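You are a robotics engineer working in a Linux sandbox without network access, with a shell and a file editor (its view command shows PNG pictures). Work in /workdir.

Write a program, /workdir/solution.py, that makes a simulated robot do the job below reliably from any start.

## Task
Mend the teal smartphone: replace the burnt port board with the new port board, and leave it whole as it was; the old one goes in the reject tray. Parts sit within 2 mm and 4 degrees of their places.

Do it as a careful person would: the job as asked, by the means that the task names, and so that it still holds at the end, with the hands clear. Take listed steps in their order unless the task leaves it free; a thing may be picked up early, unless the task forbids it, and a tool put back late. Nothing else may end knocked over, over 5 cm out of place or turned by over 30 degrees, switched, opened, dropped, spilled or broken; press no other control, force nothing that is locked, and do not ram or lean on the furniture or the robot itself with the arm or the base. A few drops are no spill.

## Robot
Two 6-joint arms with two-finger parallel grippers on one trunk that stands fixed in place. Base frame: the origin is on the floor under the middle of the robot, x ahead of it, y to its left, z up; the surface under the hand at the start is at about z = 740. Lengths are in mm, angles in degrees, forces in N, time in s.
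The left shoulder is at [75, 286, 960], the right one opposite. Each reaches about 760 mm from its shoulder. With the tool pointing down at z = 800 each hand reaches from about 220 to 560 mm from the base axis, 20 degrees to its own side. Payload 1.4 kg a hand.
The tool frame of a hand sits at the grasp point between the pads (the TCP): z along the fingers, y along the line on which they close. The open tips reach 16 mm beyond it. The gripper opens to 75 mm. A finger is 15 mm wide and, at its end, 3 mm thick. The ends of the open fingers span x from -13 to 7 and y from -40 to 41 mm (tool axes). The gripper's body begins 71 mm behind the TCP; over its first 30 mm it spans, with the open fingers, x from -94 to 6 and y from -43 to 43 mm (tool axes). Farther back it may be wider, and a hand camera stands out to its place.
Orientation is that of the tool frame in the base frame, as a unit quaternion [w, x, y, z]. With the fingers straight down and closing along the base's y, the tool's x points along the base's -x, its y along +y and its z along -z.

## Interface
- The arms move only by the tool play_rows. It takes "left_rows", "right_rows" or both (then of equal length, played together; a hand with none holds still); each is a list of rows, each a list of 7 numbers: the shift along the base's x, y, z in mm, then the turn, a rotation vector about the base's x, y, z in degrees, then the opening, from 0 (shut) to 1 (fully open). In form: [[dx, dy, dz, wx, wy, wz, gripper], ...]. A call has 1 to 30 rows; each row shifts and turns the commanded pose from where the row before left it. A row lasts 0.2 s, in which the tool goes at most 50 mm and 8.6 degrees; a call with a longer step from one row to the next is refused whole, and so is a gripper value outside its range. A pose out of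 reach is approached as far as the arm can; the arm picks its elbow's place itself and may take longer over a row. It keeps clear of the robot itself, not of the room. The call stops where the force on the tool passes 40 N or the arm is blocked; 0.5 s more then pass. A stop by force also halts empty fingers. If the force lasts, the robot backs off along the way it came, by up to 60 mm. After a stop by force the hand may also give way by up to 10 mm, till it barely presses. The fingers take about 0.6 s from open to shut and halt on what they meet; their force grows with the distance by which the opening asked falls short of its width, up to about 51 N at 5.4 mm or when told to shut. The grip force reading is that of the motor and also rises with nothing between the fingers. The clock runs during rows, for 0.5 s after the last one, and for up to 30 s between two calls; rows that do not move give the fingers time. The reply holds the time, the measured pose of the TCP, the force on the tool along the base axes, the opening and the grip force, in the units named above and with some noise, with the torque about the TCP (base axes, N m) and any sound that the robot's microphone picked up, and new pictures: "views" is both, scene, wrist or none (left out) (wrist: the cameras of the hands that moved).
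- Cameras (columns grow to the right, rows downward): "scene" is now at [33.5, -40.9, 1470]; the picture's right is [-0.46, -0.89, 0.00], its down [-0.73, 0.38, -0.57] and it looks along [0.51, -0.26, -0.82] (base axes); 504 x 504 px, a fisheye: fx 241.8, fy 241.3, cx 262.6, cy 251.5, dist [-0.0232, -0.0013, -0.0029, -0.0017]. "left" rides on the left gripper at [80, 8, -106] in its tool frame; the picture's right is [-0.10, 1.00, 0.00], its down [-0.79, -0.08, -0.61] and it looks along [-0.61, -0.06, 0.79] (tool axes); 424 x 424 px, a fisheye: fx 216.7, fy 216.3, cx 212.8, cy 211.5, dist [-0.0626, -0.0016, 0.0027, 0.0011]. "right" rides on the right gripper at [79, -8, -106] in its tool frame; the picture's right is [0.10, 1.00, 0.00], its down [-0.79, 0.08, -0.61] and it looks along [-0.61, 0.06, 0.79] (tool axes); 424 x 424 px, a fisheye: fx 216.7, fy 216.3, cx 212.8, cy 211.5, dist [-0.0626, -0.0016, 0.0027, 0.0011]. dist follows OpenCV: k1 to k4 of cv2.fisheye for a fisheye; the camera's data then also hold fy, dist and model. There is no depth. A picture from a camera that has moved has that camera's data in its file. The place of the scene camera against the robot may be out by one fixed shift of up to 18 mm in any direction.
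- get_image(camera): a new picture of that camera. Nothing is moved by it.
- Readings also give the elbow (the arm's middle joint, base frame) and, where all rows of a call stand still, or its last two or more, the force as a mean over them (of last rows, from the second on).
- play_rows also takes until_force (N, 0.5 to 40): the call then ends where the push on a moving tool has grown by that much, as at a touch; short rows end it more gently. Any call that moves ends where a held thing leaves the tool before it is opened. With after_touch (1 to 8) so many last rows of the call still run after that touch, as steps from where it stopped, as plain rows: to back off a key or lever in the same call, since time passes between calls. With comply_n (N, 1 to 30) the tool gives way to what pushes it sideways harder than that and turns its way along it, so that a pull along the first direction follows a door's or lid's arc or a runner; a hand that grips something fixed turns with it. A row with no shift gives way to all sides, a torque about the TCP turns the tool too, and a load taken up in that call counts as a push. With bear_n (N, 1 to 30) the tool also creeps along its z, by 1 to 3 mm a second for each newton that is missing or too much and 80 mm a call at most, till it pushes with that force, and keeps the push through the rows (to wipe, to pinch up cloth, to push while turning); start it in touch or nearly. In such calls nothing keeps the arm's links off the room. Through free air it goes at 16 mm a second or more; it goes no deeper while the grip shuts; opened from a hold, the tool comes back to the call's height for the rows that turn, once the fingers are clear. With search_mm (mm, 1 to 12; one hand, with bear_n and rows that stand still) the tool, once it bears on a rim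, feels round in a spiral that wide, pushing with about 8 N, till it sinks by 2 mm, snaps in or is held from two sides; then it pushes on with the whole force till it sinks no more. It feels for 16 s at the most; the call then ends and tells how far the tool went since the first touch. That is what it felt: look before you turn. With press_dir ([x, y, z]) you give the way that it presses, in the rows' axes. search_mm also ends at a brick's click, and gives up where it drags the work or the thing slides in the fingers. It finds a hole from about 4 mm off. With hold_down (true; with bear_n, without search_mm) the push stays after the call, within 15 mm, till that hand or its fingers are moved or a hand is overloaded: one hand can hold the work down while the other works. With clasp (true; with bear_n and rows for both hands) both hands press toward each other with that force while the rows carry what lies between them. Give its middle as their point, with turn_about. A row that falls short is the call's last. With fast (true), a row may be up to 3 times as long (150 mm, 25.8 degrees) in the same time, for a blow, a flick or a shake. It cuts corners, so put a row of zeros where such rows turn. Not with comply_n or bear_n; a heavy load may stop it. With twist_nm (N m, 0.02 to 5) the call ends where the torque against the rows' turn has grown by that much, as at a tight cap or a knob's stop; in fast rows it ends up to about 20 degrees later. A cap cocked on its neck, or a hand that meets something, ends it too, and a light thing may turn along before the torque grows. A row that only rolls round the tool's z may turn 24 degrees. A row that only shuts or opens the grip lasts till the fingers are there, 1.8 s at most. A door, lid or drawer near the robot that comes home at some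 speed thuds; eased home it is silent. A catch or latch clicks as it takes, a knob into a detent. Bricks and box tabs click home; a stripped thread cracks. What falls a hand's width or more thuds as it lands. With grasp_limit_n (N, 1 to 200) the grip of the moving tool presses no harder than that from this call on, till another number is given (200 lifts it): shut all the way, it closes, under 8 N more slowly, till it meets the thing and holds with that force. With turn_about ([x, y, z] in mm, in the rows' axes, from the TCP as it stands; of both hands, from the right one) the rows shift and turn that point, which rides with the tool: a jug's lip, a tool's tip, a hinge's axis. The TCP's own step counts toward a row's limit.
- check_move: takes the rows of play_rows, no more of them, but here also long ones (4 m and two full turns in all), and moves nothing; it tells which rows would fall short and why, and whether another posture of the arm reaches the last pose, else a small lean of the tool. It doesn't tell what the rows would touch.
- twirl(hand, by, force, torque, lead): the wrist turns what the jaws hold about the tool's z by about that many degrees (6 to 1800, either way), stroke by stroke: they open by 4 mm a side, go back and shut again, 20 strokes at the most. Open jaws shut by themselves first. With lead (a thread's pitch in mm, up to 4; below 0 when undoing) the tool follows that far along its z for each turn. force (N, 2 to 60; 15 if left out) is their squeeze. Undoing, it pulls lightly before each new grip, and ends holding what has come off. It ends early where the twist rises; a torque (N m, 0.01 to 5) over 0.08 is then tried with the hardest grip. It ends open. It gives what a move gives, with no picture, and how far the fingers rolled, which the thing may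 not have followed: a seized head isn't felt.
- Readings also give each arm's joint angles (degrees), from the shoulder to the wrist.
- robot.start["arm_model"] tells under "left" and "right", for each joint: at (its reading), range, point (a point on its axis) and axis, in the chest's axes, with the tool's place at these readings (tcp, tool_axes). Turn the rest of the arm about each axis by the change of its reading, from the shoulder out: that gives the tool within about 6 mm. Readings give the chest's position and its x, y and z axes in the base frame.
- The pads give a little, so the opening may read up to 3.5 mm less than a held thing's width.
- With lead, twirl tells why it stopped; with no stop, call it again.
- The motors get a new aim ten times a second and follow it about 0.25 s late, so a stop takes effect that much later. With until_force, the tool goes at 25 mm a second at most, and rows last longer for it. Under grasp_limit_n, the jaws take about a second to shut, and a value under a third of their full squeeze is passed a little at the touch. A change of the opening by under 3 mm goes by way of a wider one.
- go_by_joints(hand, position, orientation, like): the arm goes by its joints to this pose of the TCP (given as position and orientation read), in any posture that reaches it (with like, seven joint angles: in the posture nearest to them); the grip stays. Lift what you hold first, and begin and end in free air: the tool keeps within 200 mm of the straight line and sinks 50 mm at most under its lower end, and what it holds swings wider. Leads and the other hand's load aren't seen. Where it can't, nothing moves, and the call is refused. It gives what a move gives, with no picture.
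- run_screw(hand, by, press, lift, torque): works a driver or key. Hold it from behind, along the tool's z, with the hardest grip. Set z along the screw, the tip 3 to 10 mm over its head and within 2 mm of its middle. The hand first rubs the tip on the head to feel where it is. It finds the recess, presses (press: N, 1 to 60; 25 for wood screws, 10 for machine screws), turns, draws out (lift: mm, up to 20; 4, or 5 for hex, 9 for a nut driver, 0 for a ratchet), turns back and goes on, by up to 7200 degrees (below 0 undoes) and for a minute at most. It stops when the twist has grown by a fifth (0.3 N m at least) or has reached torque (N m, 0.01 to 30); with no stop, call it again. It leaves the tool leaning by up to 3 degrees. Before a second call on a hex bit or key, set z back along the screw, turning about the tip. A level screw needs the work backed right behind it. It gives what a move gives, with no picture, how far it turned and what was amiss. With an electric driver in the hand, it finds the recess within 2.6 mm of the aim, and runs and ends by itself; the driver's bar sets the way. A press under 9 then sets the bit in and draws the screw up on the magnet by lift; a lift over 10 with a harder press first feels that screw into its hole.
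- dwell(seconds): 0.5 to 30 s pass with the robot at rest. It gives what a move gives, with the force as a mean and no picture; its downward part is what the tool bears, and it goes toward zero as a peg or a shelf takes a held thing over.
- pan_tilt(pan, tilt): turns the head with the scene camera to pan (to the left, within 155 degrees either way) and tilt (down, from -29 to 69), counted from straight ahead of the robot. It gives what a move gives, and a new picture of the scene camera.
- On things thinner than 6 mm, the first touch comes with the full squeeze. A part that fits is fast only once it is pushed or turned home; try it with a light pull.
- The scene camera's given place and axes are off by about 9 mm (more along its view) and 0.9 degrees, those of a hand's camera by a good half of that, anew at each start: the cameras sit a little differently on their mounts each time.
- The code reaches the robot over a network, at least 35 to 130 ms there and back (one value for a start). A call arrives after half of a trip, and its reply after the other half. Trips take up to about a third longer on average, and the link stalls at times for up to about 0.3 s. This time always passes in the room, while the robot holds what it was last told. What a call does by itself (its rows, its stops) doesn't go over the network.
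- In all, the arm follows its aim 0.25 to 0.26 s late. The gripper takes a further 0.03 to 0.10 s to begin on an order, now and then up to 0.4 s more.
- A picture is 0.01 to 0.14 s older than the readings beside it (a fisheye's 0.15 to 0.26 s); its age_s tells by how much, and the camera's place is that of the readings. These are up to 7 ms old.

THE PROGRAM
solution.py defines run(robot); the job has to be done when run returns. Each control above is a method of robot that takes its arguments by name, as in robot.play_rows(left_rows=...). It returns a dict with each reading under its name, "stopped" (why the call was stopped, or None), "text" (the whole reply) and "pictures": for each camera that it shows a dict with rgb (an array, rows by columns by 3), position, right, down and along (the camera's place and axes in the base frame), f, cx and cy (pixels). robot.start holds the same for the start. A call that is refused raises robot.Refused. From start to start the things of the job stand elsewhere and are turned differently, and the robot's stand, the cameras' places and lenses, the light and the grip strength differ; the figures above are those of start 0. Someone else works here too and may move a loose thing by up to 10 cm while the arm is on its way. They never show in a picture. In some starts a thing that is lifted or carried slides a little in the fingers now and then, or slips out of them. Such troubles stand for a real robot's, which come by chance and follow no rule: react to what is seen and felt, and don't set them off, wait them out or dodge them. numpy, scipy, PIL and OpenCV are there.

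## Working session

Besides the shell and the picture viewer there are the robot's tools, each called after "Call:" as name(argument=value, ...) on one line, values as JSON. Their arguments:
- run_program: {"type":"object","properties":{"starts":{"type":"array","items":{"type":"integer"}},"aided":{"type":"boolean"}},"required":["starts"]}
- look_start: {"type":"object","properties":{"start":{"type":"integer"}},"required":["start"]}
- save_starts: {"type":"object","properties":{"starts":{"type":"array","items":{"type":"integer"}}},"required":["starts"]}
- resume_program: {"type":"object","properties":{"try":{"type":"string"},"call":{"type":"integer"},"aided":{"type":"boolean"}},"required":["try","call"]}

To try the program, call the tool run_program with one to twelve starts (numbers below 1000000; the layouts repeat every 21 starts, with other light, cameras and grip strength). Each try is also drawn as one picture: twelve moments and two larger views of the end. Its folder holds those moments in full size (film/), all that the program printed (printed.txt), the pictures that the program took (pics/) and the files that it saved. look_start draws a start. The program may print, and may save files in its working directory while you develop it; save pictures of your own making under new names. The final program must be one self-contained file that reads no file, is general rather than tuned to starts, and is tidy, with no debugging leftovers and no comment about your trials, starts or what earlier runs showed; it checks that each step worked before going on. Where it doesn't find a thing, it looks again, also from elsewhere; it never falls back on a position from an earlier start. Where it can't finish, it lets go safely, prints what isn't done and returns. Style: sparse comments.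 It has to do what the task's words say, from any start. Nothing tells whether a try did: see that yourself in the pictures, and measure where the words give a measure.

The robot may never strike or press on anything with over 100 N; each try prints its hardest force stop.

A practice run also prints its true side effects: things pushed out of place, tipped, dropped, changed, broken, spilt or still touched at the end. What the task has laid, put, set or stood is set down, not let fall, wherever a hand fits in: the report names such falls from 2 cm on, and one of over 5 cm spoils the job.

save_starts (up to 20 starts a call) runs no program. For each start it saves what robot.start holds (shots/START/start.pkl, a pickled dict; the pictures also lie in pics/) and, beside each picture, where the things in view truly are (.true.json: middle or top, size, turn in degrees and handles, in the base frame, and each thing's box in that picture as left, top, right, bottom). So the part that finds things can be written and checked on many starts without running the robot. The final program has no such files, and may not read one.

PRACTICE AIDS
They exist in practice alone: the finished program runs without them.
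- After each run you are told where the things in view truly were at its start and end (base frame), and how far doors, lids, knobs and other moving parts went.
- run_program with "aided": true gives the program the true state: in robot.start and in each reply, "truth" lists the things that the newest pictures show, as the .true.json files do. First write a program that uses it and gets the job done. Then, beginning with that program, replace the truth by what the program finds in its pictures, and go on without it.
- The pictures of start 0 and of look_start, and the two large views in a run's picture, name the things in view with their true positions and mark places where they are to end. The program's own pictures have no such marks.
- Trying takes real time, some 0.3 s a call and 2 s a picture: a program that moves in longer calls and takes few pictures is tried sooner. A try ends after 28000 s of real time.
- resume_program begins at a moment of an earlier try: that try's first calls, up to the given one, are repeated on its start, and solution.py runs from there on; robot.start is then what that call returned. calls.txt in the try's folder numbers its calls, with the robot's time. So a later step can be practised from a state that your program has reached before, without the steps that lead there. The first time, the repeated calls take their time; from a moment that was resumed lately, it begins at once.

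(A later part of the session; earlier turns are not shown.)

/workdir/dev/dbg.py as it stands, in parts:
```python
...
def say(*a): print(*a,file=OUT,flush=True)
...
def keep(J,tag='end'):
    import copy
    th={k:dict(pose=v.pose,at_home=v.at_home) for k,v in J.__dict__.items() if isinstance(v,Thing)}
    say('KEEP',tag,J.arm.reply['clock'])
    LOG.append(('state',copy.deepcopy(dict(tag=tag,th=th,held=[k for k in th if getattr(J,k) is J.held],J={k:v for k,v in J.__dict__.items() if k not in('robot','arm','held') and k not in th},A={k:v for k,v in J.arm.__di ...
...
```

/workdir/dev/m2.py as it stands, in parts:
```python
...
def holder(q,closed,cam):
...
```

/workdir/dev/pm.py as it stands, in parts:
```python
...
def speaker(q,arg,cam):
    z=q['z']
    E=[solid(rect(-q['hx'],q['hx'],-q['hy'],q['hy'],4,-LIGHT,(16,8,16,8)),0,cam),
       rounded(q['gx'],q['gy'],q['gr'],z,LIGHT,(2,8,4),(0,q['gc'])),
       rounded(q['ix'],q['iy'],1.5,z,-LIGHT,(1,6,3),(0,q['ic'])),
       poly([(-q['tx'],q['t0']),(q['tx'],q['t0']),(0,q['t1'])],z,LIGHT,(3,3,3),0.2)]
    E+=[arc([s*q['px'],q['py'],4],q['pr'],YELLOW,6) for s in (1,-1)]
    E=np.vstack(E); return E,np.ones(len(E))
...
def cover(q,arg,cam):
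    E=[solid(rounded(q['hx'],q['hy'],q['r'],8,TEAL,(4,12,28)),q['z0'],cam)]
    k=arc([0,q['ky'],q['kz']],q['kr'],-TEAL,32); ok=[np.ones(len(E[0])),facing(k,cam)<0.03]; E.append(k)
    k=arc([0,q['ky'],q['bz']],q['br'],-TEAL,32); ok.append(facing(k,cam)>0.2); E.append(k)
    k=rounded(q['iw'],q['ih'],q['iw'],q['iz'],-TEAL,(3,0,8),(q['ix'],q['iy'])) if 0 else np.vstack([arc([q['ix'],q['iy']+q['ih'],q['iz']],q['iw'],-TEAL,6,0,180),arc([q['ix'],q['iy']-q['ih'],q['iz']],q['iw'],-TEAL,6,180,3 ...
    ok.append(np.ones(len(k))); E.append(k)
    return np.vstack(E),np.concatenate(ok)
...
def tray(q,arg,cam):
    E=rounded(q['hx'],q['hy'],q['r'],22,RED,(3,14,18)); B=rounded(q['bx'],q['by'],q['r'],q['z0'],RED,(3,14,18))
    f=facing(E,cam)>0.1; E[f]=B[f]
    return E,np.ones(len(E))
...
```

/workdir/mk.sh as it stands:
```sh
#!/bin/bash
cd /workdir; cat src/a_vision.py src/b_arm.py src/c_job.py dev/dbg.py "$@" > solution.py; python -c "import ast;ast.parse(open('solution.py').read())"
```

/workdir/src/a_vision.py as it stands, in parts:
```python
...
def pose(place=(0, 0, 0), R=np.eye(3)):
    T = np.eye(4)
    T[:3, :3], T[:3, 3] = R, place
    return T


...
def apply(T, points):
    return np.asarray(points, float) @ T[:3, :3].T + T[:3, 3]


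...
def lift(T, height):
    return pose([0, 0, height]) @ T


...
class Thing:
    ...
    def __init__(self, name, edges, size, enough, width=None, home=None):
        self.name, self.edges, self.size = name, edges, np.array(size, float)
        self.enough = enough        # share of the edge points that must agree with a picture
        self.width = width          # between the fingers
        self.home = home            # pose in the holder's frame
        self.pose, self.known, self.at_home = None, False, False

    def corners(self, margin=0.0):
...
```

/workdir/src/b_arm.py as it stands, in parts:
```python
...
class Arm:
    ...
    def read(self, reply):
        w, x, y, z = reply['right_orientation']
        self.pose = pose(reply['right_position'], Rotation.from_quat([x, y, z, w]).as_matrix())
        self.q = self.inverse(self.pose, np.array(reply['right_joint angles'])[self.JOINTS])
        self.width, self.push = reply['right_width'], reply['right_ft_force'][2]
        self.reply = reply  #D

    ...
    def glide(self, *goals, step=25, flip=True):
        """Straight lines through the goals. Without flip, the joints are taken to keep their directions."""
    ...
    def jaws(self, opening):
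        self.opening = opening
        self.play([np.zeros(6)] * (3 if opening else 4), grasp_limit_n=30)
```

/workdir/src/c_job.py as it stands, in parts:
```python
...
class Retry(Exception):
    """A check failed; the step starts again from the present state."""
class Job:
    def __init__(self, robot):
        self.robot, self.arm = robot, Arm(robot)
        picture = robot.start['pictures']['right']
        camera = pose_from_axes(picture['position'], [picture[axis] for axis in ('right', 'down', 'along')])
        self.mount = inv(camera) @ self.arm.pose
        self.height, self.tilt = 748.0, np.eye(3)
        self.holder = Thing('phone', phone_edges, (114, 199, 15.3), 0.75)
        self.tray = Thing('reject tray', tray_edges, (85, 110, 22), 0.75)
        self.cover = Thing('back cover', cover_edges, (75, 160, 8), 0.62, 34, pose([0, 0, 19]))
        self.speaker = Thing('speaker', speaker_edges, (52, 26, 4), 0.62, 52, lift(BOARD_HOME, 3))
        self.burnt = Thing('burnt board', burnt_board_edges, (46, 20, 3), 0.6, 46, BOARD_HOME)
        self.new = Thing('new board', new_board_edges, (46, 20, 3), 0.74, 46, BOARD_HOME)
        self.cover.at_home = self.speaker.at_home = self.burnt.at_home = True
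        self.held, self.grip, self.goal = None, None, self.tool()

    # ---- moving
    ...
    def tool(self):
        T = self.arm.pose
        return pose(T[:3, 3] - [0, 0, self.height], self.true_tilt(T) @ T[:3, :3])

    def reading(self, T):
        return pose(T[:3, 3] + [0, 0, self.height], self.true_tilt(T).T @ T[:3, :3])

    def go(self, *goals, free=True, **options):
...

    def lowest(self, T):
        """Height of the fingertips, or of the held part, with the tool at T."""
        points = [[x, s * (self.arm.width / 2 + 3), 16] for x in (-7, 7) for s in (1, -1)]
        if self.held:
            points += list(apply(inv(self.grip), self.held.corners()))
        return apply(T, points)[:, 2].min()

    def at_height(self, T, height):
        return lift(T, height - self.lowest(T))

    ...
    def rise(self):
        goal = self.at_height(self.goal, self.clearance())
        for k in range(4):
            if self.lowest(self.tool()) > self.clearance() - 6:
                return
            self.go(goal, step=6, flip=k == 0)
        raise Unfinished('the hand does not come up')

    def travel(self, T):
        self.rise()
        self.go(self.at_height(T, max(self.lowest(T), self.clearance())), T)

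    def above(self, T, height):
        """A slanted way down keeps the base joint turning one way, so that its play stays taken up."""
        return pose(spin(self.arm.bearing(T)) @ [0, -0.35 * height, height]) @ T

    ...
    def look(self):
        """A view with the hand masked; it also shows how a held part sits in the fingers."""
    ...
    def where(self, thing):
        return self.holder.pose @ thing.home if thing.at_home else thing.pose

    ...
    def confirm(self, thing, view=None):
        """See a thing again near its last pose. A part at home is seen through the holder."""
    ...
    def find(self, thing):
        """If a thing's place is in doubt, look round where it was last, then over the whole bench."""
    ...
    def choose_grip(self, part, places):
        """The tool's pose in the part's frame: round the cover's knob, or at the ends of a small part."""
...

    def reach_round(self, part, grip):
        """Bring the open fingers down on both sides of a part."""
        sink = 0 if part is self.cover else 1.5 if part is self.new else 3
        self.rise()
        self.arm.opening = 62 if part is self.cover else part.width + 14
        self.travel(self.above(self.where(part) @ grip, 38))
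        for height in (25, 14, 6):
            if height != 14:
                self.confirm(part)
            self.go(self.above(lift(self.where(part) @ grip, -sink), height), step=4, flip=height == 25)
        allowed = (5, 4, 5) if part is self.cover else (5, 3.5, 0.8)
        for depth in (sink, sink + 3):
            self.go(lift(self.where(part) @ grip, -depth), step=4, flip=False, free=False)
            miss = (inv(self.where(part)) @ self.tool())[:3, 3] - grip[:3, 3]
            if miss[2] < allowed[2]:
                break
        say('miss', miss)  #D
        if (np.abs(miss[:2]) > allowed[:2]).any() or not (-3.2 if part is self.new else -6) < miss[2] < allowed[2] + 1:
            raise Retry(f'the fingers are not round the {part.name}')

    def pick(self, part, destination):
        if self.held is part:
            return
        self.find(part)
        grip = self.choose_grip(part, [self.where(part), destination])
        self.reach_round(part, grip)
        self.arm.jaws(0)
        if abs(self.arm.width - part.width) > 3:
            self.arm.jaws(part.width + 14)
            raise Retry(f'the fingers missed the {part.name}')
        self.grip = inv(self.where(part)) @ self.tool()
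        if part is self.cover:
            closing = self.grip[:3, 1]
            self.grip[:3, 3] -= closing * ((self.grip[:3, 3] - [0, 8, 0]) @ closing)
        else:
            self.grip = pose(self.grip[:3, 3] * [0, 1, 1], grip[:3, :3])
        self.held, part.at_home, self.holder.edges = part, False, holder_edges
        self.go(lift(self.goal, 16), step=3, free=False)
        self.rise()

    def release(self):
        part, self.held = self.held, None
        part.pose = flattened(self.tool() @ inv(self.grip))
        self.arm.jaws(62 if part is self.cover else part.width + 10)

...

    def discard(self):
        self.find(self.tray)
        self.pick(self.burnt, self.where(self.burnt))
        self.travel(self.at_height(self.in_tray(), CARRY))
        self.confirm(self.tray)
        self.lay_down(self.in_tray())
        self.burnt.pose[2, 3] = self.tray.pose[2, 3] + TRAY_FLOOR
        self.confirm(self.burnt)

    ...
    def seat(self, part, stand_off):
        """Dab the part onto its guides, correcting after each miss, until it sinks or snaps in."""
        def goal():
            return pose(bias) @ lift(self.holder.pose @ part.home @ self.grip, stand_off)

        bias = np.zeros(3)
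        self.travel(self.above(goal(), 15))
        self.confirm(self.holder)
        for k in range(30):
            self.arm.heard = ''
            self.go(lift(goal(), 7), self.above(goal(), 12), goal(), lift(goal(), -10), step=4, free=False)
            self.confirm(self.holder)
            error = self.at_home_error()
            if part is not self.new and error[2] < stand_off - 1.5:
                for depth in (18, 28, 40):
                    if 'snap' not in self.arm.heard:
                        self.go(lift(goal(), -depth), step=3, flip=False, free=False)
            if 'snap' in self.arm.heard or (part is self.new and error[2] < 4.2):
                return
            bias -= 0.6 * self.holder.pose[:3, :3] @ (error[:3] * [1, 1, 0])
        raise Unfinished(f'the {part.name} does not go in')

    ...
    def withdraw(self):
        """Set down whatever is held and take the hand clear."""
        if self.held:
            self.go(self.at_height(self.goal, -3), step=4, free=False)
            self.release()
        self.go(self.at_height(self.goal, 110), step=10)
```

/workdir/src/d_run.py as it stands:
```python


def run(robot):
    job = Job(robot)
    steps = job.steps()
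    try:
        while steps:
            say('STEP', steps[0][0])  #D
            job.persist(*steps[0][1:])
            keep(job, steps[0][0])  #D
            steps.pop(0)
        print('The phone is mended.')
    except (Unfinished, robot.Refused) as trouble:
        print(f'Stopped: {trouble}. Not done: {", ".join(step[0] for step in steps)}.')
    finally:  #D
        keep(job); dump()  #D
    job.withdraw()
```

```bash
cd /workdir && for s in 5 1 7 2; do echo "=== $s"; awk '/STEP fit the new board/,/STEP refit the speaker/' runs/021_start$s/out.txt | grep -v '^look' | head -48 | cut -c1-170; done
```

```text
=== 5
STEP fit the new board
easiest 25.1 25.0
go [386.  63. 102.] [-2.8  1.1  2.5  0.1 -0.   0.2] 0.3 56.5 102.4
  search new board 0.97 [333.7  51.4  10.1] -0.1
easiest 0.0 0.0
go [344.  43.  64.] [ 0.6  3.3  2.8  0.4 -0.1  0.1] 1.1 60.5 104.2
  sight new board 0.91 [-2.1  1.6 -2.  -1.   0.2 -0.6] [331.6  53.    8.1]
go [339.  48.  48.] [ 0.2 -1.3 -1.1  0.2  0.1  0. ] 1.0 60.5 106.0
go [335.  50.  37.] [ 0.6  0.2  1.5  0.5 -0.   0. ] 0.7 60.5 107.4
  sight new board 0.9 [-0.4  0.1  1.1 -1.4 -0.3  0.8] [331.2  53.1   9.2]
go [333.  52.  30.] [-2.  -1.5 -3.2 -0.5  0.5 -0.3] 0.8 60.5 108.7
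go [331.  53.  24.] [ 0.3  0.5 -0.8  0.3 -0.  -0.3] 1.1 60.5 109.8
miss [ 0.3  0.5 -2.3]
go [331.  53.  40.] [-1.5 -1.8 -2.3 -0.6  0.1  0. ] -1.3 45.5 113.8
go [331.  53.  55.] [-1.1 -1.9 -2.3 -0.6  0.1  0. ] -1.5 45.5 115.2
KEEP new board held 115.2
go [406. -54.  54.] [ 4.6  1.9  1.4  0.1 -0.7 -0. ] 0.9 45.5 117.4
  held new board 0.9 0.88 [-0.1 -0.9  2.1  0.1  0.1 -0. ]
  sight phone 0.99 [ 1.1 -1.4  0.4  0.1 -0.2 -0.2] [ 403.4 -114.9    0.4]
go [404. -50.  27.] [-1.1  0.2  8.6 -0.1 -0.3  0.3] 4.4 45.5 120.7
  held new board 0.82 0.85 [0.  0.  0.1 0.  0.  0. ]
  sight phone 0.99 [-1.6  2.3 -0.8 -0.1  0.5  0.1] [ 401.6 -112.6   -0.8]
seat error [ 0.6 -2.1  6.1  0.1 -0.8  0.2]
go [402. -47.  27.] [-0.2  0.4  9.6  0.1 -0.5  0. ] 5.5 45.5 124.4
  held new board 0.94 0.93 [ 0.  -0.1  0.2  0.   0.1 -0.1]
  sight phone 1.0 [ 0.   0.  -0.1  0.   0.1 -0.1] [ 402.  -112.6   -0.1]
seat error [-0.6  1.6  6.4  0.1 -0.5  0. ]
go [403. -48.  26.] [-1.2  0.1 10.1  0.1 -0.4  0.2] 5.8 45.5 128.2
  held new board 0.73 0.89 [ 0.   0.3 -0.4  1.4  0.3  0.2]
  sight phone 0.99 [ 0.  -0.4  0.3 -0.1 -0.2  0.1] [ 402.1 -113.     0.3]
seat error [-0.9  1.   5.9  1.5  0.2  0.3]
go [403. -49.  27.] [-1.8  0.5  9.2 -0.1  0.   0.1] 6.0 45.5 131.9
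  held new board 0.91 0.93 [-0.  -0.1  0.3  0.1  0.   0. ]
  sight phone 0.98 [ 0.3 -0.1 -0.2 -0.   0.1 -0. ] [ 402.3 -113.    -0.2]
seat error [-1.7  0.1  6.3 -0.  -0.   0.1]
go [404. -49.  27.] [-0.5  1.3  9.8  0.2 -0.4  0.1] 5.6 45.5 135.7
  held new board 0.66 0.9 [-0.   0.2 -0.4  0.1  0.6  0.2]
  sight phone 0.99 [-0.2 -0.2 -0.1  0.  -0.2 -0.1] [ 402.2 -113.2   -0.1]
seat error [1.3 1.3 5.9 0.3 0.4 0.4]
go [403. -50.  27.] [-0.5  1.3  8.7  0.3  0.  -0. ] 5.0 45.5 139.4
  held new board 0.84 0.93 [ 0.  -0.   0.2  0.  -0.   0.1]
  sight phone 0.99 [-0.   0.1  0.4 -0.  -0.   0.1] [ 402.  -113.1    0.4]
seat error [ 0.4  0.   5.   0.4  0.  -0. ]
go [403. -50.  27.] [-0.7  1.2  8.1  0.3  0.1 -0.2] 5.0 45.5 143.1
  held new board 0.87 0.91 [-0.  -0.1  0.3  0.1 -0.   0. ]
  sight phone 0.99 [ 0.2 -0.1 -0.4  0.1  0.3  0. ] [ 402.2 -113.1   -0.4]
seat error [-0.6 -0.   5.3  0.2 -0.2 -0.2]
go [404. -50.  26.] [-0.7  1.3  9.   0.5 -0.1  0.2] 5.3 45.5 146.8
=== 1
STEP fit the new board
easiest 47.6 45.0
go [477.  25. 102.] [-1.   3.8 -0.3 -0.3 -0.1 -0. ] -0.7 56.2 102.1
  search new board 0.94 [442.8  41.8   6.6] 2.1
easiest 25.7 24.0
go [452.  28.  62.] [-1.   0.3  3.7  0.2  0.1 -0.3] 1.1 60.2 104.0
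  sight new board 0.92 [-3.5  0.5 -1.5 -2.9  0.2 -0.4] [439.3  42.2   5.1]
go [445.  32.  46.] [-0.   0.9  2.8  0.1 -0.1 -0.2] 0.6 60.2 105.8
go [443.  35.  35.] [ 0.2  0.2 -0.4  0.1 -0.  -0.2] 1.6 60.2 107.2
  sight new board 0.88 [ 0.8  1.2  3.3 -3.8  0.6  1.7] [440.2  43.4   8.4]
go [442.  39.  30.] [-1.1 -2.3 -3.  -0.2  0.1 -0.6] 0.5 60.2 108.4
go [440.  40.  24.] [ 0.   0.6 -1.  -0.3  0.1 -0.3] 0.8 60.2 109.6
miss [ 0.1  0.6 -2.5]
go [440.  40.  40.] [-1.1 -0.8 -4.  -0.6  0.7 -0.1] -2.1 45.5 113.5
go [440.  40.  56.] [-1.4 -1.5 -2.9 -0.8  0.9 -0. ] -1.6 45.5 114.8
KEEP new board held 114.8
go [512. -62.  55.] [ 4.4 -0.4  2.5 -0.1 -0.8  0.2] 0.9 45.5 116.8
  held new board 0.77 0.83 [-0.1  0.9  1.5  0.1  0.  -0. ]
  sight phone 0.94 [ 1.2 -1.3 -0.4  0.  -0.2 -0.2] [ 512.8 -120.7   -0.4]
go [511. -60.  28.] [-0.6  3.3  8.6  0.4 -0.3  0.5] 4.8 45.5 120.1
  held new board 0.88 0.88 [ 0.1 -1.3  0.4  0.   0.2 -0.1]
  sight phone 0.89 [-1.6  2.2 -0.2 -0.1  0.2  0.3] [ 511.  -118.5   -0.2]
seat error [ 1.4 -0.1  5.8  0.4 -0.3  0. ]
go [508. -56.  28.] [-1.9  3.1  9.4  0.5 -0.4  0.6] 5.9 45.5 123.8
  held new board 0.78 0.79 [-0.   0.1 -0.1 -0.   0.1 -0.1]
  sight phone 0.89 [-0.2  0.  -0.  -0.  -0.  -0. ] [ 510.9 -118.4   -0. ]
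seat error [-2.3  3.5  6.   0.5 -0.2  0.6]
go [509. -58.  28.] [-1.3  3.7  9.2  0.6 -0.2  0.6] 6.0 45.5 127.5
  held new board 0.87 0.85 [ 0.   0.6 -0.5 -0.1  0.1 -0.1]
  sight phone 0.89 [ 0.2  0.  -0.3  0.1 -0.   0. ] [ 511.  -118.4   -0.3]
seat error [-0.7  2.6  5.5  0.4 -0.   0.4]
go [510. -60.  29.] [-0.6  4.4  9.   0.4 -0.4  0.5] 5.3 45.5 131.2
  held new board 0.86 0.87 [-0.1 -0.4  0.4 -0.   0.1 -0.1]
  sight phone 0.88 [-0.5  0.2  0.1 -0.1 -0.1 -0.1] [ 510.6 -118.2    0.1]
seat error [ 0.9  0.3  5.8  0.5 -0.3  0.6]
go [509. -60.  28.] [-2.5  4.2  9.4  0.5 -0.1  0.5] 4.3 45.5 134.9
  held new board 0.88 0.87 [ 0.1  0.2 -0.2 -0.   0.  -0.1]
  sight phone 0.86 [0.4 0.  0.1 0.  0.1 0.1] [ 511.  -118.1    0.1]
seat error [-2.2  0.8  5.7  0.4 -0.1  0.4]
go [511. -60.  28.] [-2.   4.3  9.   0.5 -0.1  0.8] 5.0 45.5 138.6
  held new board 0.87 0.87 [ 0.1 -0.   0.  -0.   0.   0. ]
  sight phone 0.87 [-0.  -0.4 -0.2  0.1 -0.  -0.2] [ 511.  -118.6   -0.2]
seat error [-0.1  0.7  5.7  0.3 -0.1  0.9]
go [511. -61.  28.] [-1.7  4.4  8.1  0.4 -0.3  0.7] 3.1 45.5 142.3
  held new board 0.87 0.85 [-0.1 -0.5  0.4  0.1  0.  -0. ]
  sight phone 0.86 [ 0.   0.3 -0.  -0.   0.  -0. ] [ 511.  -118.4   -0. ]
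seat error [ 0.2 -0.8  5.   0.6 -0.4  0.7]
go [511. -60.  28.] [-2.3  3.3  8.4  0.6 -0.3  0.6] 5.1 45.5 146.0
=== 7
STEP fit the new board
easiest 35.0 35.0
go [427. -18. 102.] [-0.3  1.   0.1 -0.1  0.  -0.1] -0.3 56.3 100.4
  search new board 0.95 [389.8 -14.6   3.5] 1.0
easiest 0.0 0.0
go [399. -25.  57.] [-0.8  0.5  0.2  0.3  0.3 -0. ] 0.6 60.5 102.3
  sight new board 0.94 [ 0.7 -2.   4.2 -1.1  0.2 -0.8] [390.5 -16.7   7.7]
go [396. -23.  47.] [-0.3 -0.2  1.2  0.   0.1 -0.1] 0.2 60.5 103.8
go [394. -20.  36.] [ 0.5  1.3  2.   0.1  0.2 -0. ] 1.4 60.5 105.2
  sight new board 0.92 [ 0.1 -0.9  1.4 -1.5  0.2  0.3] [390.6 -17.6   9.2]
go [392. -19.  30.] [-0.1  0.1 -0.3  0.2 -0.1 -0.4] 2.2 60.5 106.4
go [391. -18.  24.] [ 0.9 -0.2  0.   0.3 -0.2 -0.1] 1.2 60.5 107.6
miss [ 0.9 -0.2 -1.5]
go [391. -18.  40.] [-0.1 -0.5 -2.   0.2  0.  -0.2] -1.9 45.4 111.7
go [391. -18.  55.] [ 0.2 -0.  -2.5  0.2  0.  -0.2] -2.2 45.4 113.0
KEEP new board held 113.0
go [ 461. -119.   54.] [-2.3 -2.  -1.7 -0.6  0.2 -0.1] -0.1 45.4 115.2
  held new board 0.95 0.94 [-0.1 -1.1  1.6  0.   0.  -0. ]
  sight phone 1.0 [ 0.8 -2.3 -0.2 -0.1  0.1 -0.2] [ 459.  -179.3   -0.2]
go [ 460. -115.   28.] [ 2.4 -0.5  9.5 -0.1 -0.5  0.2] 4.5 45.4 118.5
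  held new board 0.87 0.91 [ 0.1 -0.1  0.3  0.1 -0.  -0. ]
  sight phone 0.99 [-1.   1.8 -0.5 -0.   0.1  0.3] [ 458.2 -177.5   -0.5]
seat error [ 3.9 -2.3  6.9  0.  -0.6 -0.1]
go [ 456. -112.   27.] [ 2.3 -0.3 10.7 -0.2 -0.5 -0.1] 4.0 45.4 122.2
  held new board 0.79 0.92 [-0.   0.1 -0.3  0.1 -0.5 -0.5]
  sight phone 1.0 [-0.3 -0.3  0.2  0.   0.1 -0.1] [ 457.9 -177.7    0.2]
seat error [ 0.3  1.5  6.6 -0.2 -1.1 -0.5]
go [ 456. -113.   28.] [ 3.2  0.7 10.4 -0.  -0.5  0.2] 4.5 45.4 125.9
  held new board 0.96 0.95 [-0.   0.1 -0.1  0.  -0.  -0. ]
  sight phone 0.99 [ 0.4  0.5  0.1  0.  -0.1  0. ] [ 458.3 -177.3    0.1]
seat error [ 0.5  0.8  6.6 -0.1 -0.3  0.1]
go [ 456. -113.   28.] [ 2.3 -0.5  7.1 -0.2 -0.6  0.5] 3.0 45.4 129.6
  held new board 0.87 0.86 [ 0.  -0.1  0.3  0.1 -0.   0. ]
  sight phone 1.0 [-0.1 -0.1  0.2  0.  -0.2  0.1] [ 458.2 -177.4    0.2]
seat error [-0.1 -0.4  3.7 -0.1 -0.4  0.4]
go [ 456. -113.   55.] [ 1.8 -0.   1.2 -0.2 -0.1  0.3] -2.6 56.3 132.9
  sight phone 0.99 [ 0.5 -0.1  0.2  0.   0.3 -0.1] [ 458.6 -177.5    0.2]
installed new board 0.87 [-0.3 -0.1 -0.1  0.   0.   1.6]
KEEP fit the new board 132.9
STEP refit the speaker
=== 2
STEP fit the new board
easiest 45.0 45.0
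go [425.  73. 102.] [-2.2  2.7  0.6 -0.5 -0.2 -0.1] -0.8 56.3 104.4
  search new board 0.93 [387.4  99.9   7.4] 0.7
easiest 16.7 16.0
go [398.  90.  63.] [-1.4  0.4  2.1  0.2 -0.1  0.3] -0.3 60.5 106.3
  sight new board 0.94 [-3.2  1.7  1.1 -1.3  0.3  0.7] [384.2 101.6   8.5]
go [391.  95.  49.] [ 0.3 -0.3  0.6 -0.1  0.2 -0.3] 0.9 60.5 108.1
go [388.  98.  38.] [0.7 0.7 1.5 0.2 0.1 0. ] 1.9 60.5 109.5
  sight new board 0.91 [-0.3 -0.3  1.2 -2.   0.  -0.2] [383.9 101.3   9.7]
go [386.  99.  32.] [-1.6 -1.6 -5.7 -0.1  0.3 -0.1] 0.7 60.5 110.8
go [384. 100.  26.] [-1.2 -0.9  0.8 -0.1  0.3 -0.1] 0.3 60.5 112.1
miss [-1.2 -0.9 -0.7]
go [384. 100.  42.] [ 0.2  0.9  0.4  0.  -0.   0. ] -2.0 45.4 116.1
go [384. 100.  56.] [ 0.1  1.  -0.6 -0.1  0.1  0. ] -2.4 45.4 117.5
KEEP new board held 117.5
go [458.  -5.  57.] [ 0.1 -2.1  2.6 -0.2  0.   0. ] -1.6 45.4 119.7
  held new board 0.84 0.85 [-0.1 -0.8 -0.8  0.1  0.  -0. ]
  sight phone 0.94 [ 1.5 -1.4 -0.3  0.1 -0.5 -0.3] [456.4 -66.1  -0.3]
go [456.  -2.  33.] [ 0.7  2.2  9.   0.4  0.  -0. ] 5.9 45.4 123.1
  held new board 0.94 0.91 [-0.   0.3 -0.2  0.1  0.1 -0.1]
  sight phone 0.91 [-1.7  2.4 -0.7  0.2  0.2  0.2] [454.2 -63.9  -0.7]
seat error [ 2.5  0.3  5.8  0.3 -0.1 -0.3]
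go [453.  -0.  33.] [ 1.6  2.1  9.3  0.2 -0.2 -0.1] 6.8 45.4 126.9
  held new board 0.95 0.94 [-0.  -0.   0.1  0.1  0.  -0. ]
  sight phone 0.92 [ 0.1 -0.  -0.1  0.   0.2 -0. ] [454.4 -64.   -0.1]
seat error [-0.1  2.   5.9  0.2 -0.4 -0.1]
go [453.  -1.  33.] [ 0.8  2.8  9.3  0.2 -0.2  0.1] 4.5 45.4 130.8
  held new board 0.93 0.94 [-0.   0.  -0.   0.1 -0.  -0. ]
  sight phone 0.95 [ 0.2  0.   0.  -0.1 -0.1  0.1] [454.8 -64.1   0. ]
seat error [-0.7  1.5  5.9  0.4 -0.2 -0. ]
go [453.  -2.  33.] [ 2.2  3.2  9.3  0.4 -0.4  0.2] 5.2 45.4 134.6
  held new board 0.97 0.97 [-0.   0.  -0.   0.1  0.  -0. ]
  sight phone 0.95 [ 0.6 -1.1 -0.1 -0.1  0.   0. ] [455.4 -65.1  -0.1]
seat error [ 0.7  2.1  5.9  0.6 -0.4  0.2]
go [454.  -5.  33.] [1.1 3.7 5.3 0.3 0.  0.3] 2.4 45.4 138.4
  held new board 0.84 0.85 [-0.1  1.  -0.6  0.1 -0.1  0.1]
  sight phone 0.93 [-0.5  0.9  0.2  0.1  0.   0. ] [454.9 -64.1   0.2]
seat error [ 0.1  0.4  0.8  0.2 -0.1  0.4]
go [454.  -5.  56.] [1.1 3.  0.1 0.2 0.  0.3] -2.1 56.3 141.4
  sight phone 0.95 [ 0.6 -0.5  0.9  0.  -0.2 -0.1] [455.6 -64.7   0.9]
installed new board 0.78 [ 0.3 -0.5 -0.1  0.1 -0.   0.6]
KEEP fit the new board 141.4
STEP refit the speaker
```

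```bash
cd /workdir && cat dev/n.py dev/show.py; ls dev runs; cat dev/e10.py
```

```text
import sys,os,pickle,glob,json,time; sys.path.insert(0,'/workdir/dev')
exec(open('/workdir/src/a_vision.py').read())
np.set_printoptions(linewidth=200,suppress=True,precision=2)
from vis import grid,save,up
def load(n): return [(t,r) for t,r in pickle.load(open(sorted(glob.glob(f'/workdir/runs/{n}*'))[0]+'/log.pkl','rb')) if t!='play']
def gam(im,g=0.6): return (255*(im/255.)**g).astype(np.uint8)
def draw(v, T, E, s=3, crop=None, col=(255,0,255), gamma=0.7, im=None):
    if im is None: im = cv2.resize(gam(v.rgb,gamma), None, fx=s, fy=s, interpolation=cv2.INTER_CUBIC)
    q=v.pixel(apply(T, E[:,:3])); p = (q+0.5)*s-0.5
    for a,ok in zip(p,v.shows(q)): cv2.circle(im, (int(round(a[0])), int(round(a[1]))), 1, col if ok else (0,255,0), -1)
    if crop:
        lo=np.clip(p.min(0)-crop,0,None).astype(int); hi=(p.max(0)+crop).astype(int)
        im=im[lo[1]:hi[1],lo[0]:hi[0]]
    return np.ascontiguousarray(im[::-1,::-1])
def fitw(im,w=400): 
    k=w/max(im.shape[:2]); return cv2.resize(im,None,fx=k,fy=k,interpolation=cv2.INTER_AREA)
PH=Thing('phone',phone_edges,(114,199,15.3),.75); HO=Thing('holder',holder_edges,(114,199,15.3),.75)
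CO=Thing('cover',cover_edges,(75,160,8),.7); SP=Thing('speaker',speaker_edges,(52,26,4),.6); NB=Thing('new',new_board_edges,(46,20,3),.6); OB=Thing('old',burnt_board_edges,(46,20,3),.6); TR=Thing('tray',tray_edges,(85,110,22),.7)
def mk(r):
    v=View(r['pic']); v.hide_hand(r['X'],r['rep']['right_width']); v.room=r['X']@inv(r['tool']); return v
exec(open('/workdir/dev/n.py').read())
# show.py run idx... [c]  : overlays of the logged fits
K={'phone':None,'back cover':CO,'speaker':SP,'new board':NB,'burnt board':OB,'reject tray':TR}
L=[r for t,r in load(sys.argv[1]) if t=='pic']; crop='c' in sys.argv
ims=[]
for i in [int(a) for a in sys.argv[2:] if a.lstrip('-').isdigit()]:
    r=L[i]; v=mk(r); s=5 if crop else 2; im=None; txt=str(i)
    im=cv2.resize(gam(v.rgb,0.75),None,fx=s,fy=s,interpolation=cv2.INTER_CUBIC)
    if 'n' not in sys.argv:
      for n in r['notes']:
        if n[0] in('held','sight'):
            th=K[n[1]] or HO; draw(v,n[2],th.edges(inv(n[2])[:3,3]),s,im=im,col=(255,0,255) if n[0]=='sight' else (255,255,0)); txt+=f' {n[1][:5]} {n[3]:.2f}'
    if crop:
        c=v.pixel(apply(r['X'],[0,0,16])); im=im[int((c[1]-60)*s):int((c[1]+45)*s),int((c[0]-65)*s):int((c[0]+65)*s)]
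    im=fitw(np.ascontiguousarray(im[::-1,::-1]),520); cv2.putText(im,txt,(5,15),0,0.5,(255,255,0),1); ims.append(im)
save(grid(ims,min(3,len(ims))))
dev:
ba.py
ba1.py
base.py
d.py
dbg.py
e1.py
e10.py
e2.py
e3.py
e4.py
e5.py
e6.py
e7.py
e8.py
e9.py
f1.py
f2.py
f3.py
f4.py
fit.py
k1.py
k2.py
kin.py
lib0.py
lib1.py
m2.py
mod.py
n.py
o1.py
o2.py
pm.py
q.py
run.py
show.py
t2.py
trk.py
v2.py
v3.py
vis.py

runs:
002_start1
003_start5
004_start5
005_start5
006_start10
006_start12
006_start13
006_start14
006_start15
006_start17
006_start19
006_start3
006_start5
006_start7
006_start8
006_start9
007_start3
008_start5
009_start5
010_start5
011_start1
011_start7
012_start10
012_start5
013_start1
013_start5
013_start7
014_start5
015_start5
016_start5
017_start5
018_start5
019_start5
020_start5
021_start1
021_start2
021_start5
021_start7

def run(robot):
    J=revive(robot,RUN); A=J.arm
    def hops(top,thr,n=10):
        bias=np.array([0,0,0.])
        for k in range(n):
            G=pose(bias)@lift(J.home_goal(),top); A.heard=''
            A.glide(*([J.reading(lift(G,5))] if k else []),J.reading(J.above(G,12)),J.reading(G),J.reading(lift(G,-10)),step=4)
            J.sight(J.look(),J.holder); e=J.seat_error(); say('HOP',k,bias,e,A.push,A.heard)
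            if e[2]<thr or A.heard: return G
            bias-=0.6*J.holder.pose[:3,:3]@(e[:3]*[1,1,0])
        return G
    def press(G):
        for d in (18,26,34,42,50):
            if A.heard or A.push>22: break
            J.go(lift(G,-d),step=3,free=False,flip=False); J.sight(J.look(),J.holder); say('PRESS',d,J.seat_error(),A.push,A.heard)
        J.go(lift(G,-8),step=8,free=False,flip=False)
    def tour(tag):
        for y,h,l,yaw in ((63,26,0,90),(63,32,14,90),(70,32,26,90),(80,55,0,90),(110,45,0,90),(90,60,12,60)):
            if tag=='cover': y,h=y-50,h+35
            J.go(J.at_height(J.holder.pose@pose([0,y,0],upright(yaw,l)),h)); v=J.look(); J.sight(v,J.holder); note('tour',tag)
    try:
        np.set_printoptions(precision=1)
        G=hops(6.5,3.0); J.release(); J.go(lift(G,14),step=4); tour('new'); keep(J,'new in')
        J.pick(J.speaker,J.holder.pose@J.speaker.home); keep(J,'speaker held')
        J.to_pins(3.5); keep(J,'speaker pins'); G=hops(3.5,1.5,6); press(G); J.release(); J.go(lift(G,14),step=4); tour('speaker'); keep(J,'speaker in')
        J.pick(J.cover,J.holder.pose@J.cover.home); keep(J,'cover held')
        J.to_pins(6); keep(J,'cover pins'); G=hops(6,1.5,4); press(G); J.release(); J.cover.at_home=True; J.go(lift(G,40),step=6); tour('cover')
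    finally: keep(J); dump()
```

```bash
cd /workdir && python - <<'E'
import re
p='src/c_job.py'; s=open(p).read()
s=s.replace("""        self.cover.at_home = self.speaker.at_home = self.burnt.at_home = True
""","""        self.cover.at_home = self.speaker.at_home = self.burnt.at_home = True
        self.speaker.sink = self.burnt.sink = 3.0
""")
s=s.replace('''    def lowest(self, T):
        """Height of the fingertips, or of the held part, with the tool at T."""
        points = [[x, s * (self.arm.width / 2 + 3), 16] for x in (-7, 7) for s in (1, -1)]
''','''    def fingertips(self):
        return [[x, s * (self.arm.width / 2 + 3), 16] for x in (-7, 7) for s in (1, -1)]

    def lowest(self, T):
        """Height of the fingertips, or of the held part, with the tool at T."""
        points = self.fingertips()
''')
a=s.index("    def reach_round"); b=s.index("    def release")
s=s[:a]+'''    def reach_round(self, part, grip):
        """Bring the open fingers down on both sides of a part."""
        grip = lift(grip, -part.sink)
        self.rise()
        self.arm.opening = 62 if part is self.cover else part.width + 14
        self.travel(self.above(self.where(part) @ grip, 40))
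        for height in (25, 14, 6):
            if height != 14:
                self.confirm(part)
            self.go(self.above(self.where(part) @ grip, height), step=4, flip=height == 25)
        allowed = (5, 4, 5) if part is self.cover else (5, 3.5, part.sink + 1.5)
        for depth in (0, 3):
            self.go(lift(self.where(part) @ grip, -depth), step=4, flip=False, free=False)
            miss = (inv(self.where(part)) @ self.tool())[:3, 3] - grip[:3, 3]
            if miss[2] < allowed[2]:
                break
        say('miss', miss)  #D
        if (np.abs(miss) > np.add(allowed, [0, 0, 1])).any() and miss[2] > -5:
            raise Retry(f'the fingers are not round the {part.name}')

    def check_depth(self, part):
        """Fingertips that jut far below the new board would keep it from sinking onto its pins."""
        self.look()
        jut = -apply(self.grip, self.fingertips())[:, 2].min()
        say('jut', round(jut, 1))  #D
        if not -1.3 < jut < 3.0:
            part.sink -= 0.7 * (jut - 1)
            self.release()
            raise Retry(f'the grip on the {part.name} is at the wrong depth')

    def pick(self, part, destination):
        if self.held is part:
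            return
        self.find(part)
        grip = self.choose_grip(part, [self.where(part), destination])
        self.reach_round(part, grip)
        self.arm.jaws(0)
        if abs(self.arm.width - part.width) > 3:
            self.arm.jaws(part.width + 14)
            raise Retry(f'the fingers missed the {part.name}')
        self.grip = inv(self.where(part)) @ self.tool()
        if part is self.cover:
            closing = self.grip[:3, 1]
            self.grip[:3, 3] -= closing * ((self.grip[:3, 3] - [0, 8, 0]) @ closing)
        else:
            self.grip = pose(self.grip[:3, 3] * [0, 1, 1], grip[:3, :3])
        self.held, part.at_home, self.holder.edges = part, False, holder_edges
        if part is self.new:
            self.check_depth(part)
        self.go(lift(self.goal, 16), step=3, free=False)
        self.rise()

'''+s[b:]
s=s.replace("""        if (np.abs(miss) > np.add(allowed, [0, 0, 1])).any() and miss[2] > -5:
""","""        if (np.abs(miss[:2]) > allowed[:2]).any() or miss[2] > allowed[2] + 1:
""")
s=s.replace('''    def discard(self):
        self.find(self.tray)
        self.pick(''','''    def is_discarded(self):
        if self.held or self.burnt.at_home:
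            return False
        self.find(self.burnt)
        return (np.abs((inv(self.tray.pose) @ self.burnt.pose)[:3, 3]) < [32, 45, 14]).all()

    def discard(self):
        self.find(self.tray)
        if self.is_discarded():
            return
        self.pick(''')
s=s.replace("""            self.go(self.at_height(self.goal, -3), step=4, free=False)
            self.release()""","""            self.arm.glide(self.reading(self.at_height(self.goal, -3)), step=4)
            self.release()""")
s=s.replace("part is self.new and error[2] < 4.2","part is self.new and error[2] < 4.4")
open(p,'w').write(s)
p='src/a_vision.py'; s=open(p).read()
s=s.replace("""        self.pose, self.known, self.at_home = None, False, False
""","""        self.sink = 0.0             # how far below it the fingertips are sent
        self.pose, self.known, self.at_home = None, False, False
""")
open(p,'w').write(s)
p='dev/dbg.py'; s=open(p).read()
s=s.replace("dict(pose=v.pose,at_home=v.at_home)","dict(pose=v.pose,at_home=v.at_home,known=v.known,sink=v.sink)")
open(p,'w').write(s)
E
./mk.sh src/d_run.py; grep -n "sink" src/*.py
```

```text
src/a_vision.py:200:        self.sink = 0.0             # how far below it the fingertips are sent
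src/c_job.py:33:        self.speaker.sink = self.burnt.sink = 3.0
src/c_job.py:275:        grip = lift(grip, -part.sink)
src/c_job.py:283:        allowed = (5, 4, 5) if part is self.cover else (5, 3.5, part.sink + 1.5)
src/c_job.py:294:        """Fingertips that jut far below the new board would keep it from sinking onto its pins."""
src/c_job.py:299:            part.sink -= 0.7 * (jut - 1)
src/c_job.py:402:        """Dab the part onto its guides, correcting after each miss, until it sinks or snaps in."""
```

Call:
run_program(starts=[5,1,0,8,14,3,4,6])

```text
start 5: the program ran to its end; ended at 192 s after 133 calls; force stops 0; side effects: none; picture: runs/022_start5/film.png
truly, at the start (base frame, mm): new port board middle [335.0, 50.0, 759.0], turned -90.0 degrees; back cover middle [405.0, -115.0, 782.0], turned -90.0 degrees; scrap top [440.0, 90.0, 752.0], turned -90.0 degrees; phone holder middle [405.0, -115.0, 761.0], turned -90.0 degrees; blue job board middle [385.0, -115.0, 772.0], turned -90.0 degrees; reject tray middle [440.0, 90.0, 759.0], turned -90.0 degrees; folded blue t-shirt middle [301.0, 399.0, 769.0], turned -179.0 degrees; folded blue t-shirt middle [305.0, 393.0, 749.0], turned 179.0 degrees; blue t-shirt middle [512.0, -545.0, 796.0], its own corners (two of the hem, then the upper outer ends) [[449.0, -605.0, 745.0], [497.0, -598.0, 745.0], [631.0, -550.0, 745.0], [512.0, -640.0, 745.0]], the middle of its top edge [579.0, -540.0, 815.0], 11% lying open; phone repair leaflet middle [691.0, -18.0, 873.0], turned -90.0 degrees; wash tub middle [521.0, -545.0, 762.0], turned 90.0 degrees
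truly, at the end (base frame, mm): new port board middle [405.0, -51.0, 769.0], turned -90.0 degrees; back cover middle [405.0, -115.0, 782.0], turned -90.0 degrees; burnt port board middle [443.0, 87.0, 754.0], turned -35.0 degrees; scrap top [440.0, 90.0, 752.0], turned -90.0 degrees; phone holder middle [405.0, -115.0, 761.0], turned -90.0 degrees; blue job board middle [385.0, -115.0, 772.0], turned -90.0 degrees; reject tray middle [440.0, 90.0, 759.0], turned -90.0 degrees; folded blue t-shirt middle [301.0, 399.0, 769.0], turned -179.0 degrees; folded blue t-shirt middle [305.0, 393.0, 749.0], turned 179.0 degrees; phone repair leaflet middle [691.0, -18.0, 873.0], turned -90.0 degrees; red t-shirt middle [600.0, 449.0, 788.0], its own corners (two of the hem, then the upper outer ends) [[714.0, 400.0, 746.0], [594.0, 406.0, 746.0], [616.0, 357.0, 746.0], [697.0, 487.0, 777.0]], the middle of its top edge [652.0, 464.0, 824.0], 12% lying open; wash tub middle [602.0, 458.0, 762.0], turned 90.0 degrees
The phone is mended.

start 1: the program ran to its end; ended at 246 s after 175 calls; force stops 0; side effects: none; picture: runs/022_start1/film.png
truly, at the start (base frame, mm): new port board middle [435.0, 50.0, 759.0], turned -90.0 degrees; back cover middle [505.0, -115.0, 782.0], turned -90.0 degrees; scrap top [540.0, 90.0, 752.0], turned -90.0 degrees; blue job board middle [485.0, -115.0, 772.0], turned -90.0 degrees; phone holder middle [505.0, -115.0, 761.0], turned -90.0 degrees; reject tray middle [540.0, 90.0, 759.0], turned -90.0 degrees; folded blue t-shirt middle [401.0, 399.0, 769.0], turned -179.0 degrees; folded blue t-shirt middle [405.0, 393.0, 749.0], turned 179.0 degrees
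truly, at the end (base frame, mm): new port board middle [505.0, -51.0, 769.0], turned -91.0 degrees; back cover middle [505.0, -115.0, 782.0], turned -90.0 degrees; burnt port board middle [545.0, 94.0, 754.0], turned -35.0 degrees; scrap top [539.0, 89.0, 752.0], turned -90.0 degrees; phone holder middle [505.0, -115.0, 761.0], turned -90.0 degrees; blue job board middle [485.0, -115.0, 772.0], turned -90.0 degrees; reject tray middle [539.0, 89.0, 759.0], turned -90.0 degrees; folded blue t-shirt middle [401.0, 399.0, 769.0], turned -179.0 degrees; folded blue t-shirt middle [405.0, 393.0, 749.0], turned 179.0 degrees; phone repair leaflet middle [797.0, -31.0, 873.0], turned -105.0 degrees
The phone is mended.

start 0: the program ran to its end; ended at 196 s after 132 calls; force stops 0; side effects: none; picture: runs/022_start0/film.png
truly, at the start (base frame, mm): new port board middle [435.0, 0.0, 759.0], turned -90.0 degrees; back cover middle [505.0, -165.0, 782.0], turned -90.0 degrees; scrap top [523.0, 48.0, 752.0], turned -80.0 degrees; phone holder middle [505.0, -165.0, 761.0], turned -90.0 degrees; blue job board middle [485.0, -165.0, 772.0], turned -90.0 degrees; reject tray middle [523.0, 48.0, 759.0], turned -80.0 degrees; folded blue t-shirt middle [401.0, 349.0, 769.0], turned -179.0 degrees; folded blue t-shirt middle [405.0, 343.0, 749.0], turned 179.0 degrees
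truly, at the end (base frame, mm): new port board middle [505.0, -101.0, 769.0], turned -90.0 degrees; back cover middle [505.0, -165.0, 782.0], turned -90.0 degrees; burnt port board middle [523.0, 46.0, 754.0], turned -35.0 degrees; scrap top [520.0, 46.0, 752.0], turned -80.0 degrees; phone holder middle [505.0, -165.0, 761.0], turned -90.0 degrees; blue job board middle [485.0, -165.0, 772.0], turned -90.0 degrees; reject tray middle [520.0, 46.0, 759.0], turned -80.0 degrees; folded blue t-shirt middle [401.0, 349.0, 769.0], turned -179.0 degrees; phone repair leaflet middle [775.0, -87.0, 873.0], turned -88.0 degrees; folded blue t-shirt middle [405.0, 343.0, 749.0], turned 179.0 degrees
The phone is mended.

start 8: the program ran to its end; ended at 187 s after 128 calls; force stops 0; side effects: none; picture: runs/022_start8/film.png
truly, at the start (base frame, mm): new port board middle [385.0, -50.0, 759.0], turned -90.0 degrees; back cover middle [455.0, -215.0, 782.0], turned -90.0 degrees; scrap top [490.0, -10.0, 752.0], turned -90.0 degrees; phone holder middle [455.0, -215.0, 761.0], turned -90.0 degrees; blue job board middle [435.0, -215.0, 772.0], turned -90.0 degrees; reject tray middle [490.0, -10.0, 759.0], turned -90.0 degrees; folded blue t-shirt middle [351.0, 299.0, 769.0], turned -179.0 degrees; folded blue t-shirt middle [355.0, 293.0, 749.0], turned 179.0 degrees
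truly, at the end (base frame, mm): new port board middle [456.0, -151.0, 769.0], turned -90.0 degrees; back cover middle [455.0, -215.0, 782.0], turned -90.0 degrees; burnt port board middle [492.0, -10.0, 754.0], turned -47.0 degrees; scrap top [491.0, -10.0, 752.0], turned -90.0 degrees; phone holder middle [455.0, -215.0, 761.0], turned -90.0 degrees; blue job board middle [435.0, -215.0, 772.0], turned -90.0 degrees; reject tray middle [491.0, -10.0, 759.0], turned -90.0 degrees; folded blue t-shirt middle [351.0, 299.0, 769.0], turned -179.0 degrees; folded blue t-shirt middle [355.0, 293.0, 749.0], turned 179.0 degrees; phone repair leaflet middle [743.0, -120.0, 873.0], turned -100.0 degrees; red t-shirt middle [650.0, 349.0, 788.0], its own corners (two of the hem, then the upper outer ends) [[764.0, 300.0, 746.0], [644.0, 306.0, 746.0], [666.0, 257.0, 746.0], [747.0, 387.0, 777.0]], the middle of its top edge [702.0, 364.0, 824.0], 12% lying open
The phone is mended.

start 14: the program ran to its end; ended at 189 s after 133 calls; force stops 0; side effects: none; picture: runs/022_start14/film.png
truly, at the start (base frame, mm): new port board middle [335.0, 100.0, 759.0], turned -90.0 degrees; back cover middle [405.0, -65.0, 782.0], turned -90.0 degrees; scrap top [440.0, 140.0, 752.0], turned -90.0 degrees; phone holder middle [405.0, -65.0, 761.0], turned -90.0 degrees; blue job board middle [385.0, -65.0, 772.0], turned -90.0 degrees; reject tray middle [440.0, 140.0, 759.0], turned -90.0 degrees; folded blue t-shirt middle [301.0, 449.0, 769.0], turned -179.0 degrees; phone repair leaflet middle [669.0, 64.0, 873.0], turned -77.0 degrees; folded blue t-shirt middle [305.0, 443.0, 749.0], turned 179.0 degrees
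truly, at the end (base frame, mm): new port board middle [405.0, -1.0, 769.0], turned -90.0 degrees; back cover middle [405.0, -65.0, 782.0], turned -90.0 degrees; burnt port board middle [442.0, 141.0, 754.0], turned -32.0 degrees; scrap top [440.0, 140.0, 752.0], turned -90.0 degrees; phone holder middle [405.0, -65.0, 761.0], turned -90.0 degrees; blue job board middle [385.0, -65.0, 772.0], turned -90.0 degrees; reject tray middle [440.0, 140.0, 759.0], turned -90.0 degrees; folded blue t-shirt middle [301.0, 449.0, 769.0], turned -179.0 degrees; phone repair leaflet middle [669.0, 64.0, 873.0], turned -77.0 degrees; folded blue t-shirt middle [305.0, 443.0, 749.0], turned 179.0 degrees; red t-shirt middle [600.0, 500.0, 788.0], its own corners (two of the hem, then the upper outer ends) [[714.0, 450.0, 746.0], [594.0, 457.0, 746.0], [615.0, 408.0, 746.0], [697.0, 537.0, 777.0]], the middle of its top edge [652.0, 514.0, 824.0], 12% lying open
The phone is mended.

start 3: the program ran to its end; ended at 193 s after 133 calls; force stops 0; side effects: none; picture: runs/022_start3/film.png
truly, at the start (base frame, mm): new port board middle [385.0, 50.0, 759.0], turned -90.0 degrees; back cover middle [455.0, -115.0, 782.0], turned -90.0 degrees; scrap top [490.0, 90.0, 752.0], turned -90.0 degrees; phone holder middle [455.0, -115.0, 761.0], turned -90.0 degrees; blue job board middle [435.0, -115.0, 772.0], turned -90.0 degrees; reject tray middle [490.0, 90.0, 759.0], turned -90.0 degrees; folded blue t-shirt middle [351.0, 399.0, 769.0], turned -179.0 degrees; folded blue t-shirt middle [355.0, 393.0, 749.0], turned 179.0 degrees; phone repair leaflet middle [718.0, -31.0, 873.0], turned -78.0 degrees
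truly, at the end (base frame, mm): new port board middle [455.0, -51.0, 769.0], turned -90.0 degrees; back cover middle [455.0, -115.0, 782.0], turned -90.0 degrees; burnt port board middle [493.0, 92.0, 754.0], turned -34.0 degrees; scrap top [490.0, 90.0, 752.0], turned -90.0 degrees; phone holder middle [455.0, -115.0, 761.0], turned -90.0 degrees; blue job board middle [435.0, -115.0, 772.0], turned -90.0 degrees; reject tray middle [490.0, 90.0, 759.0], turned -90.0 degrees; folded blue t-shirt middle [351.0, 399.0, 769.0], turned -179.0 degrees; phone repair leaflet middle [718.0, -31.0, 873.0], turned -78.0 degrees; folded blue t-shirt middle [355.0, 393.0, 749.0], turned 179.0 degrees
The phone is mended.

start 4: the program ran to its end; ended at 206 s after 142 calls; force stops 0; side effects: none; picture: runs/022_start4/film.png
truly, at the start (base frame, mm): new port board middle [385.0, 100.0, 759.0], turned -90.0 degrees; back cover middle [455.0, -65.0, 782.0], turned -90.0 degrees; scrap top [490.0, 140.0, 752.0], turned -90.0 degrees; blue job board middle [435.0, -65.0, 772.0], turned -90.0 degrees; phone holder middle [455.0, -65.0, 761.0], turned -90.0 degrees; reject tray middle [490.0, 140.0, 759.0], turned -90.0 degrees; folded blue t-shirt middle [351.0, 449.0, 769.0], turned -179.0 degrees; folded blue t-shirt middle [355.0, 443.0, 749.0], turned 179.0 degrees
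truly, at the end (base frame, mm): new port board middle [455.0, -1.0, 769.0], turned -90.0 degrees; back cover middle [455.0, -65.0, 782.0], turned -90.0 degrees; burnt port board middle [491.0, 143.0, 754.0], turned -34.0 degrees; scrap top [489.0, 139.0, 752.0], turned -90.0 degrees; phone holder middle [455.0, -65.0, 761.0], turned -90.0 degrees; blue job board middle [435.0, -65.0, 772.0], turned -90.0 degrees; reject tray middle [489.0, 139.0, 759.0], turned -90.0 degrees; folded blue t-shirt middle [351.0, 449.0, 769.0], turned -179.0 degrees; phone repair leaflet middle [723.0, 60.0, 873.0], turned -105.0 degrees; folded blue t-shirt middle [355.0, 443.0, 749.0], turned 179.0 degrees
The phone is mended.

start 6: the program ran to its end; ended at 232 s after 159 calls; force stops 0; side effects: none; picture: runs/022_start6/film.png
truly, at the start (base frame, mm): new port board middle [435.0, 50.0, 759.0], turned -90.0 degrees; back cover middle [505.0, -115.0, 782.0], turned -90.0 degrees; scrap top [540.0, 90.0, 752.0], turned -90.0 degrees; phone holder middle [505.0, -115.0, 761.0], turned -90.0 degrees; blue job board middle [485.0, -115.0, 772.0], turned -90.0 degrees; reject tray middle [540.0, 90.0, 759.0], turned -90.0 degrees; folded blue t-shirt middle [401.0, 399.0, 769.0], turned -179.0 degrees; folded blue t-shirt middle [405.0, 393.0, 749.0], turned 179.0 degrees
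truly, at the end (base frame, mm): new port board middle [505.0, -51.0, 769.0], turned -90.0 degrees; back cover middle [505.0, -115.0, 782.0], turned -90.0 degrees; burnt port board middle [540.0, 88.0, 754.0], turned -35.0 degrees; scrap top [538.0, 89.0, 752.0], turned -90.0 degrees; phone holder middle [505.0, -115.0, 761.0], turned -90.0 degrees; blue job board middle [485.0, -115.0, 772.0], turned -90.0 degrees; phone repair leaflet middle [724.0, -41.0, 873.0], turned -89.0 degrees; reject tray middle [538.0, 89.0, 759.0], turned -90.0 degrees; folded blue t-shirt middle [401.0, 399.0, 769.0], turned -179.0 degrees; folded blue t-shirt middle [405.0, 393.0, 749.0], turned 179.0 degrees
The phone is mended.
```

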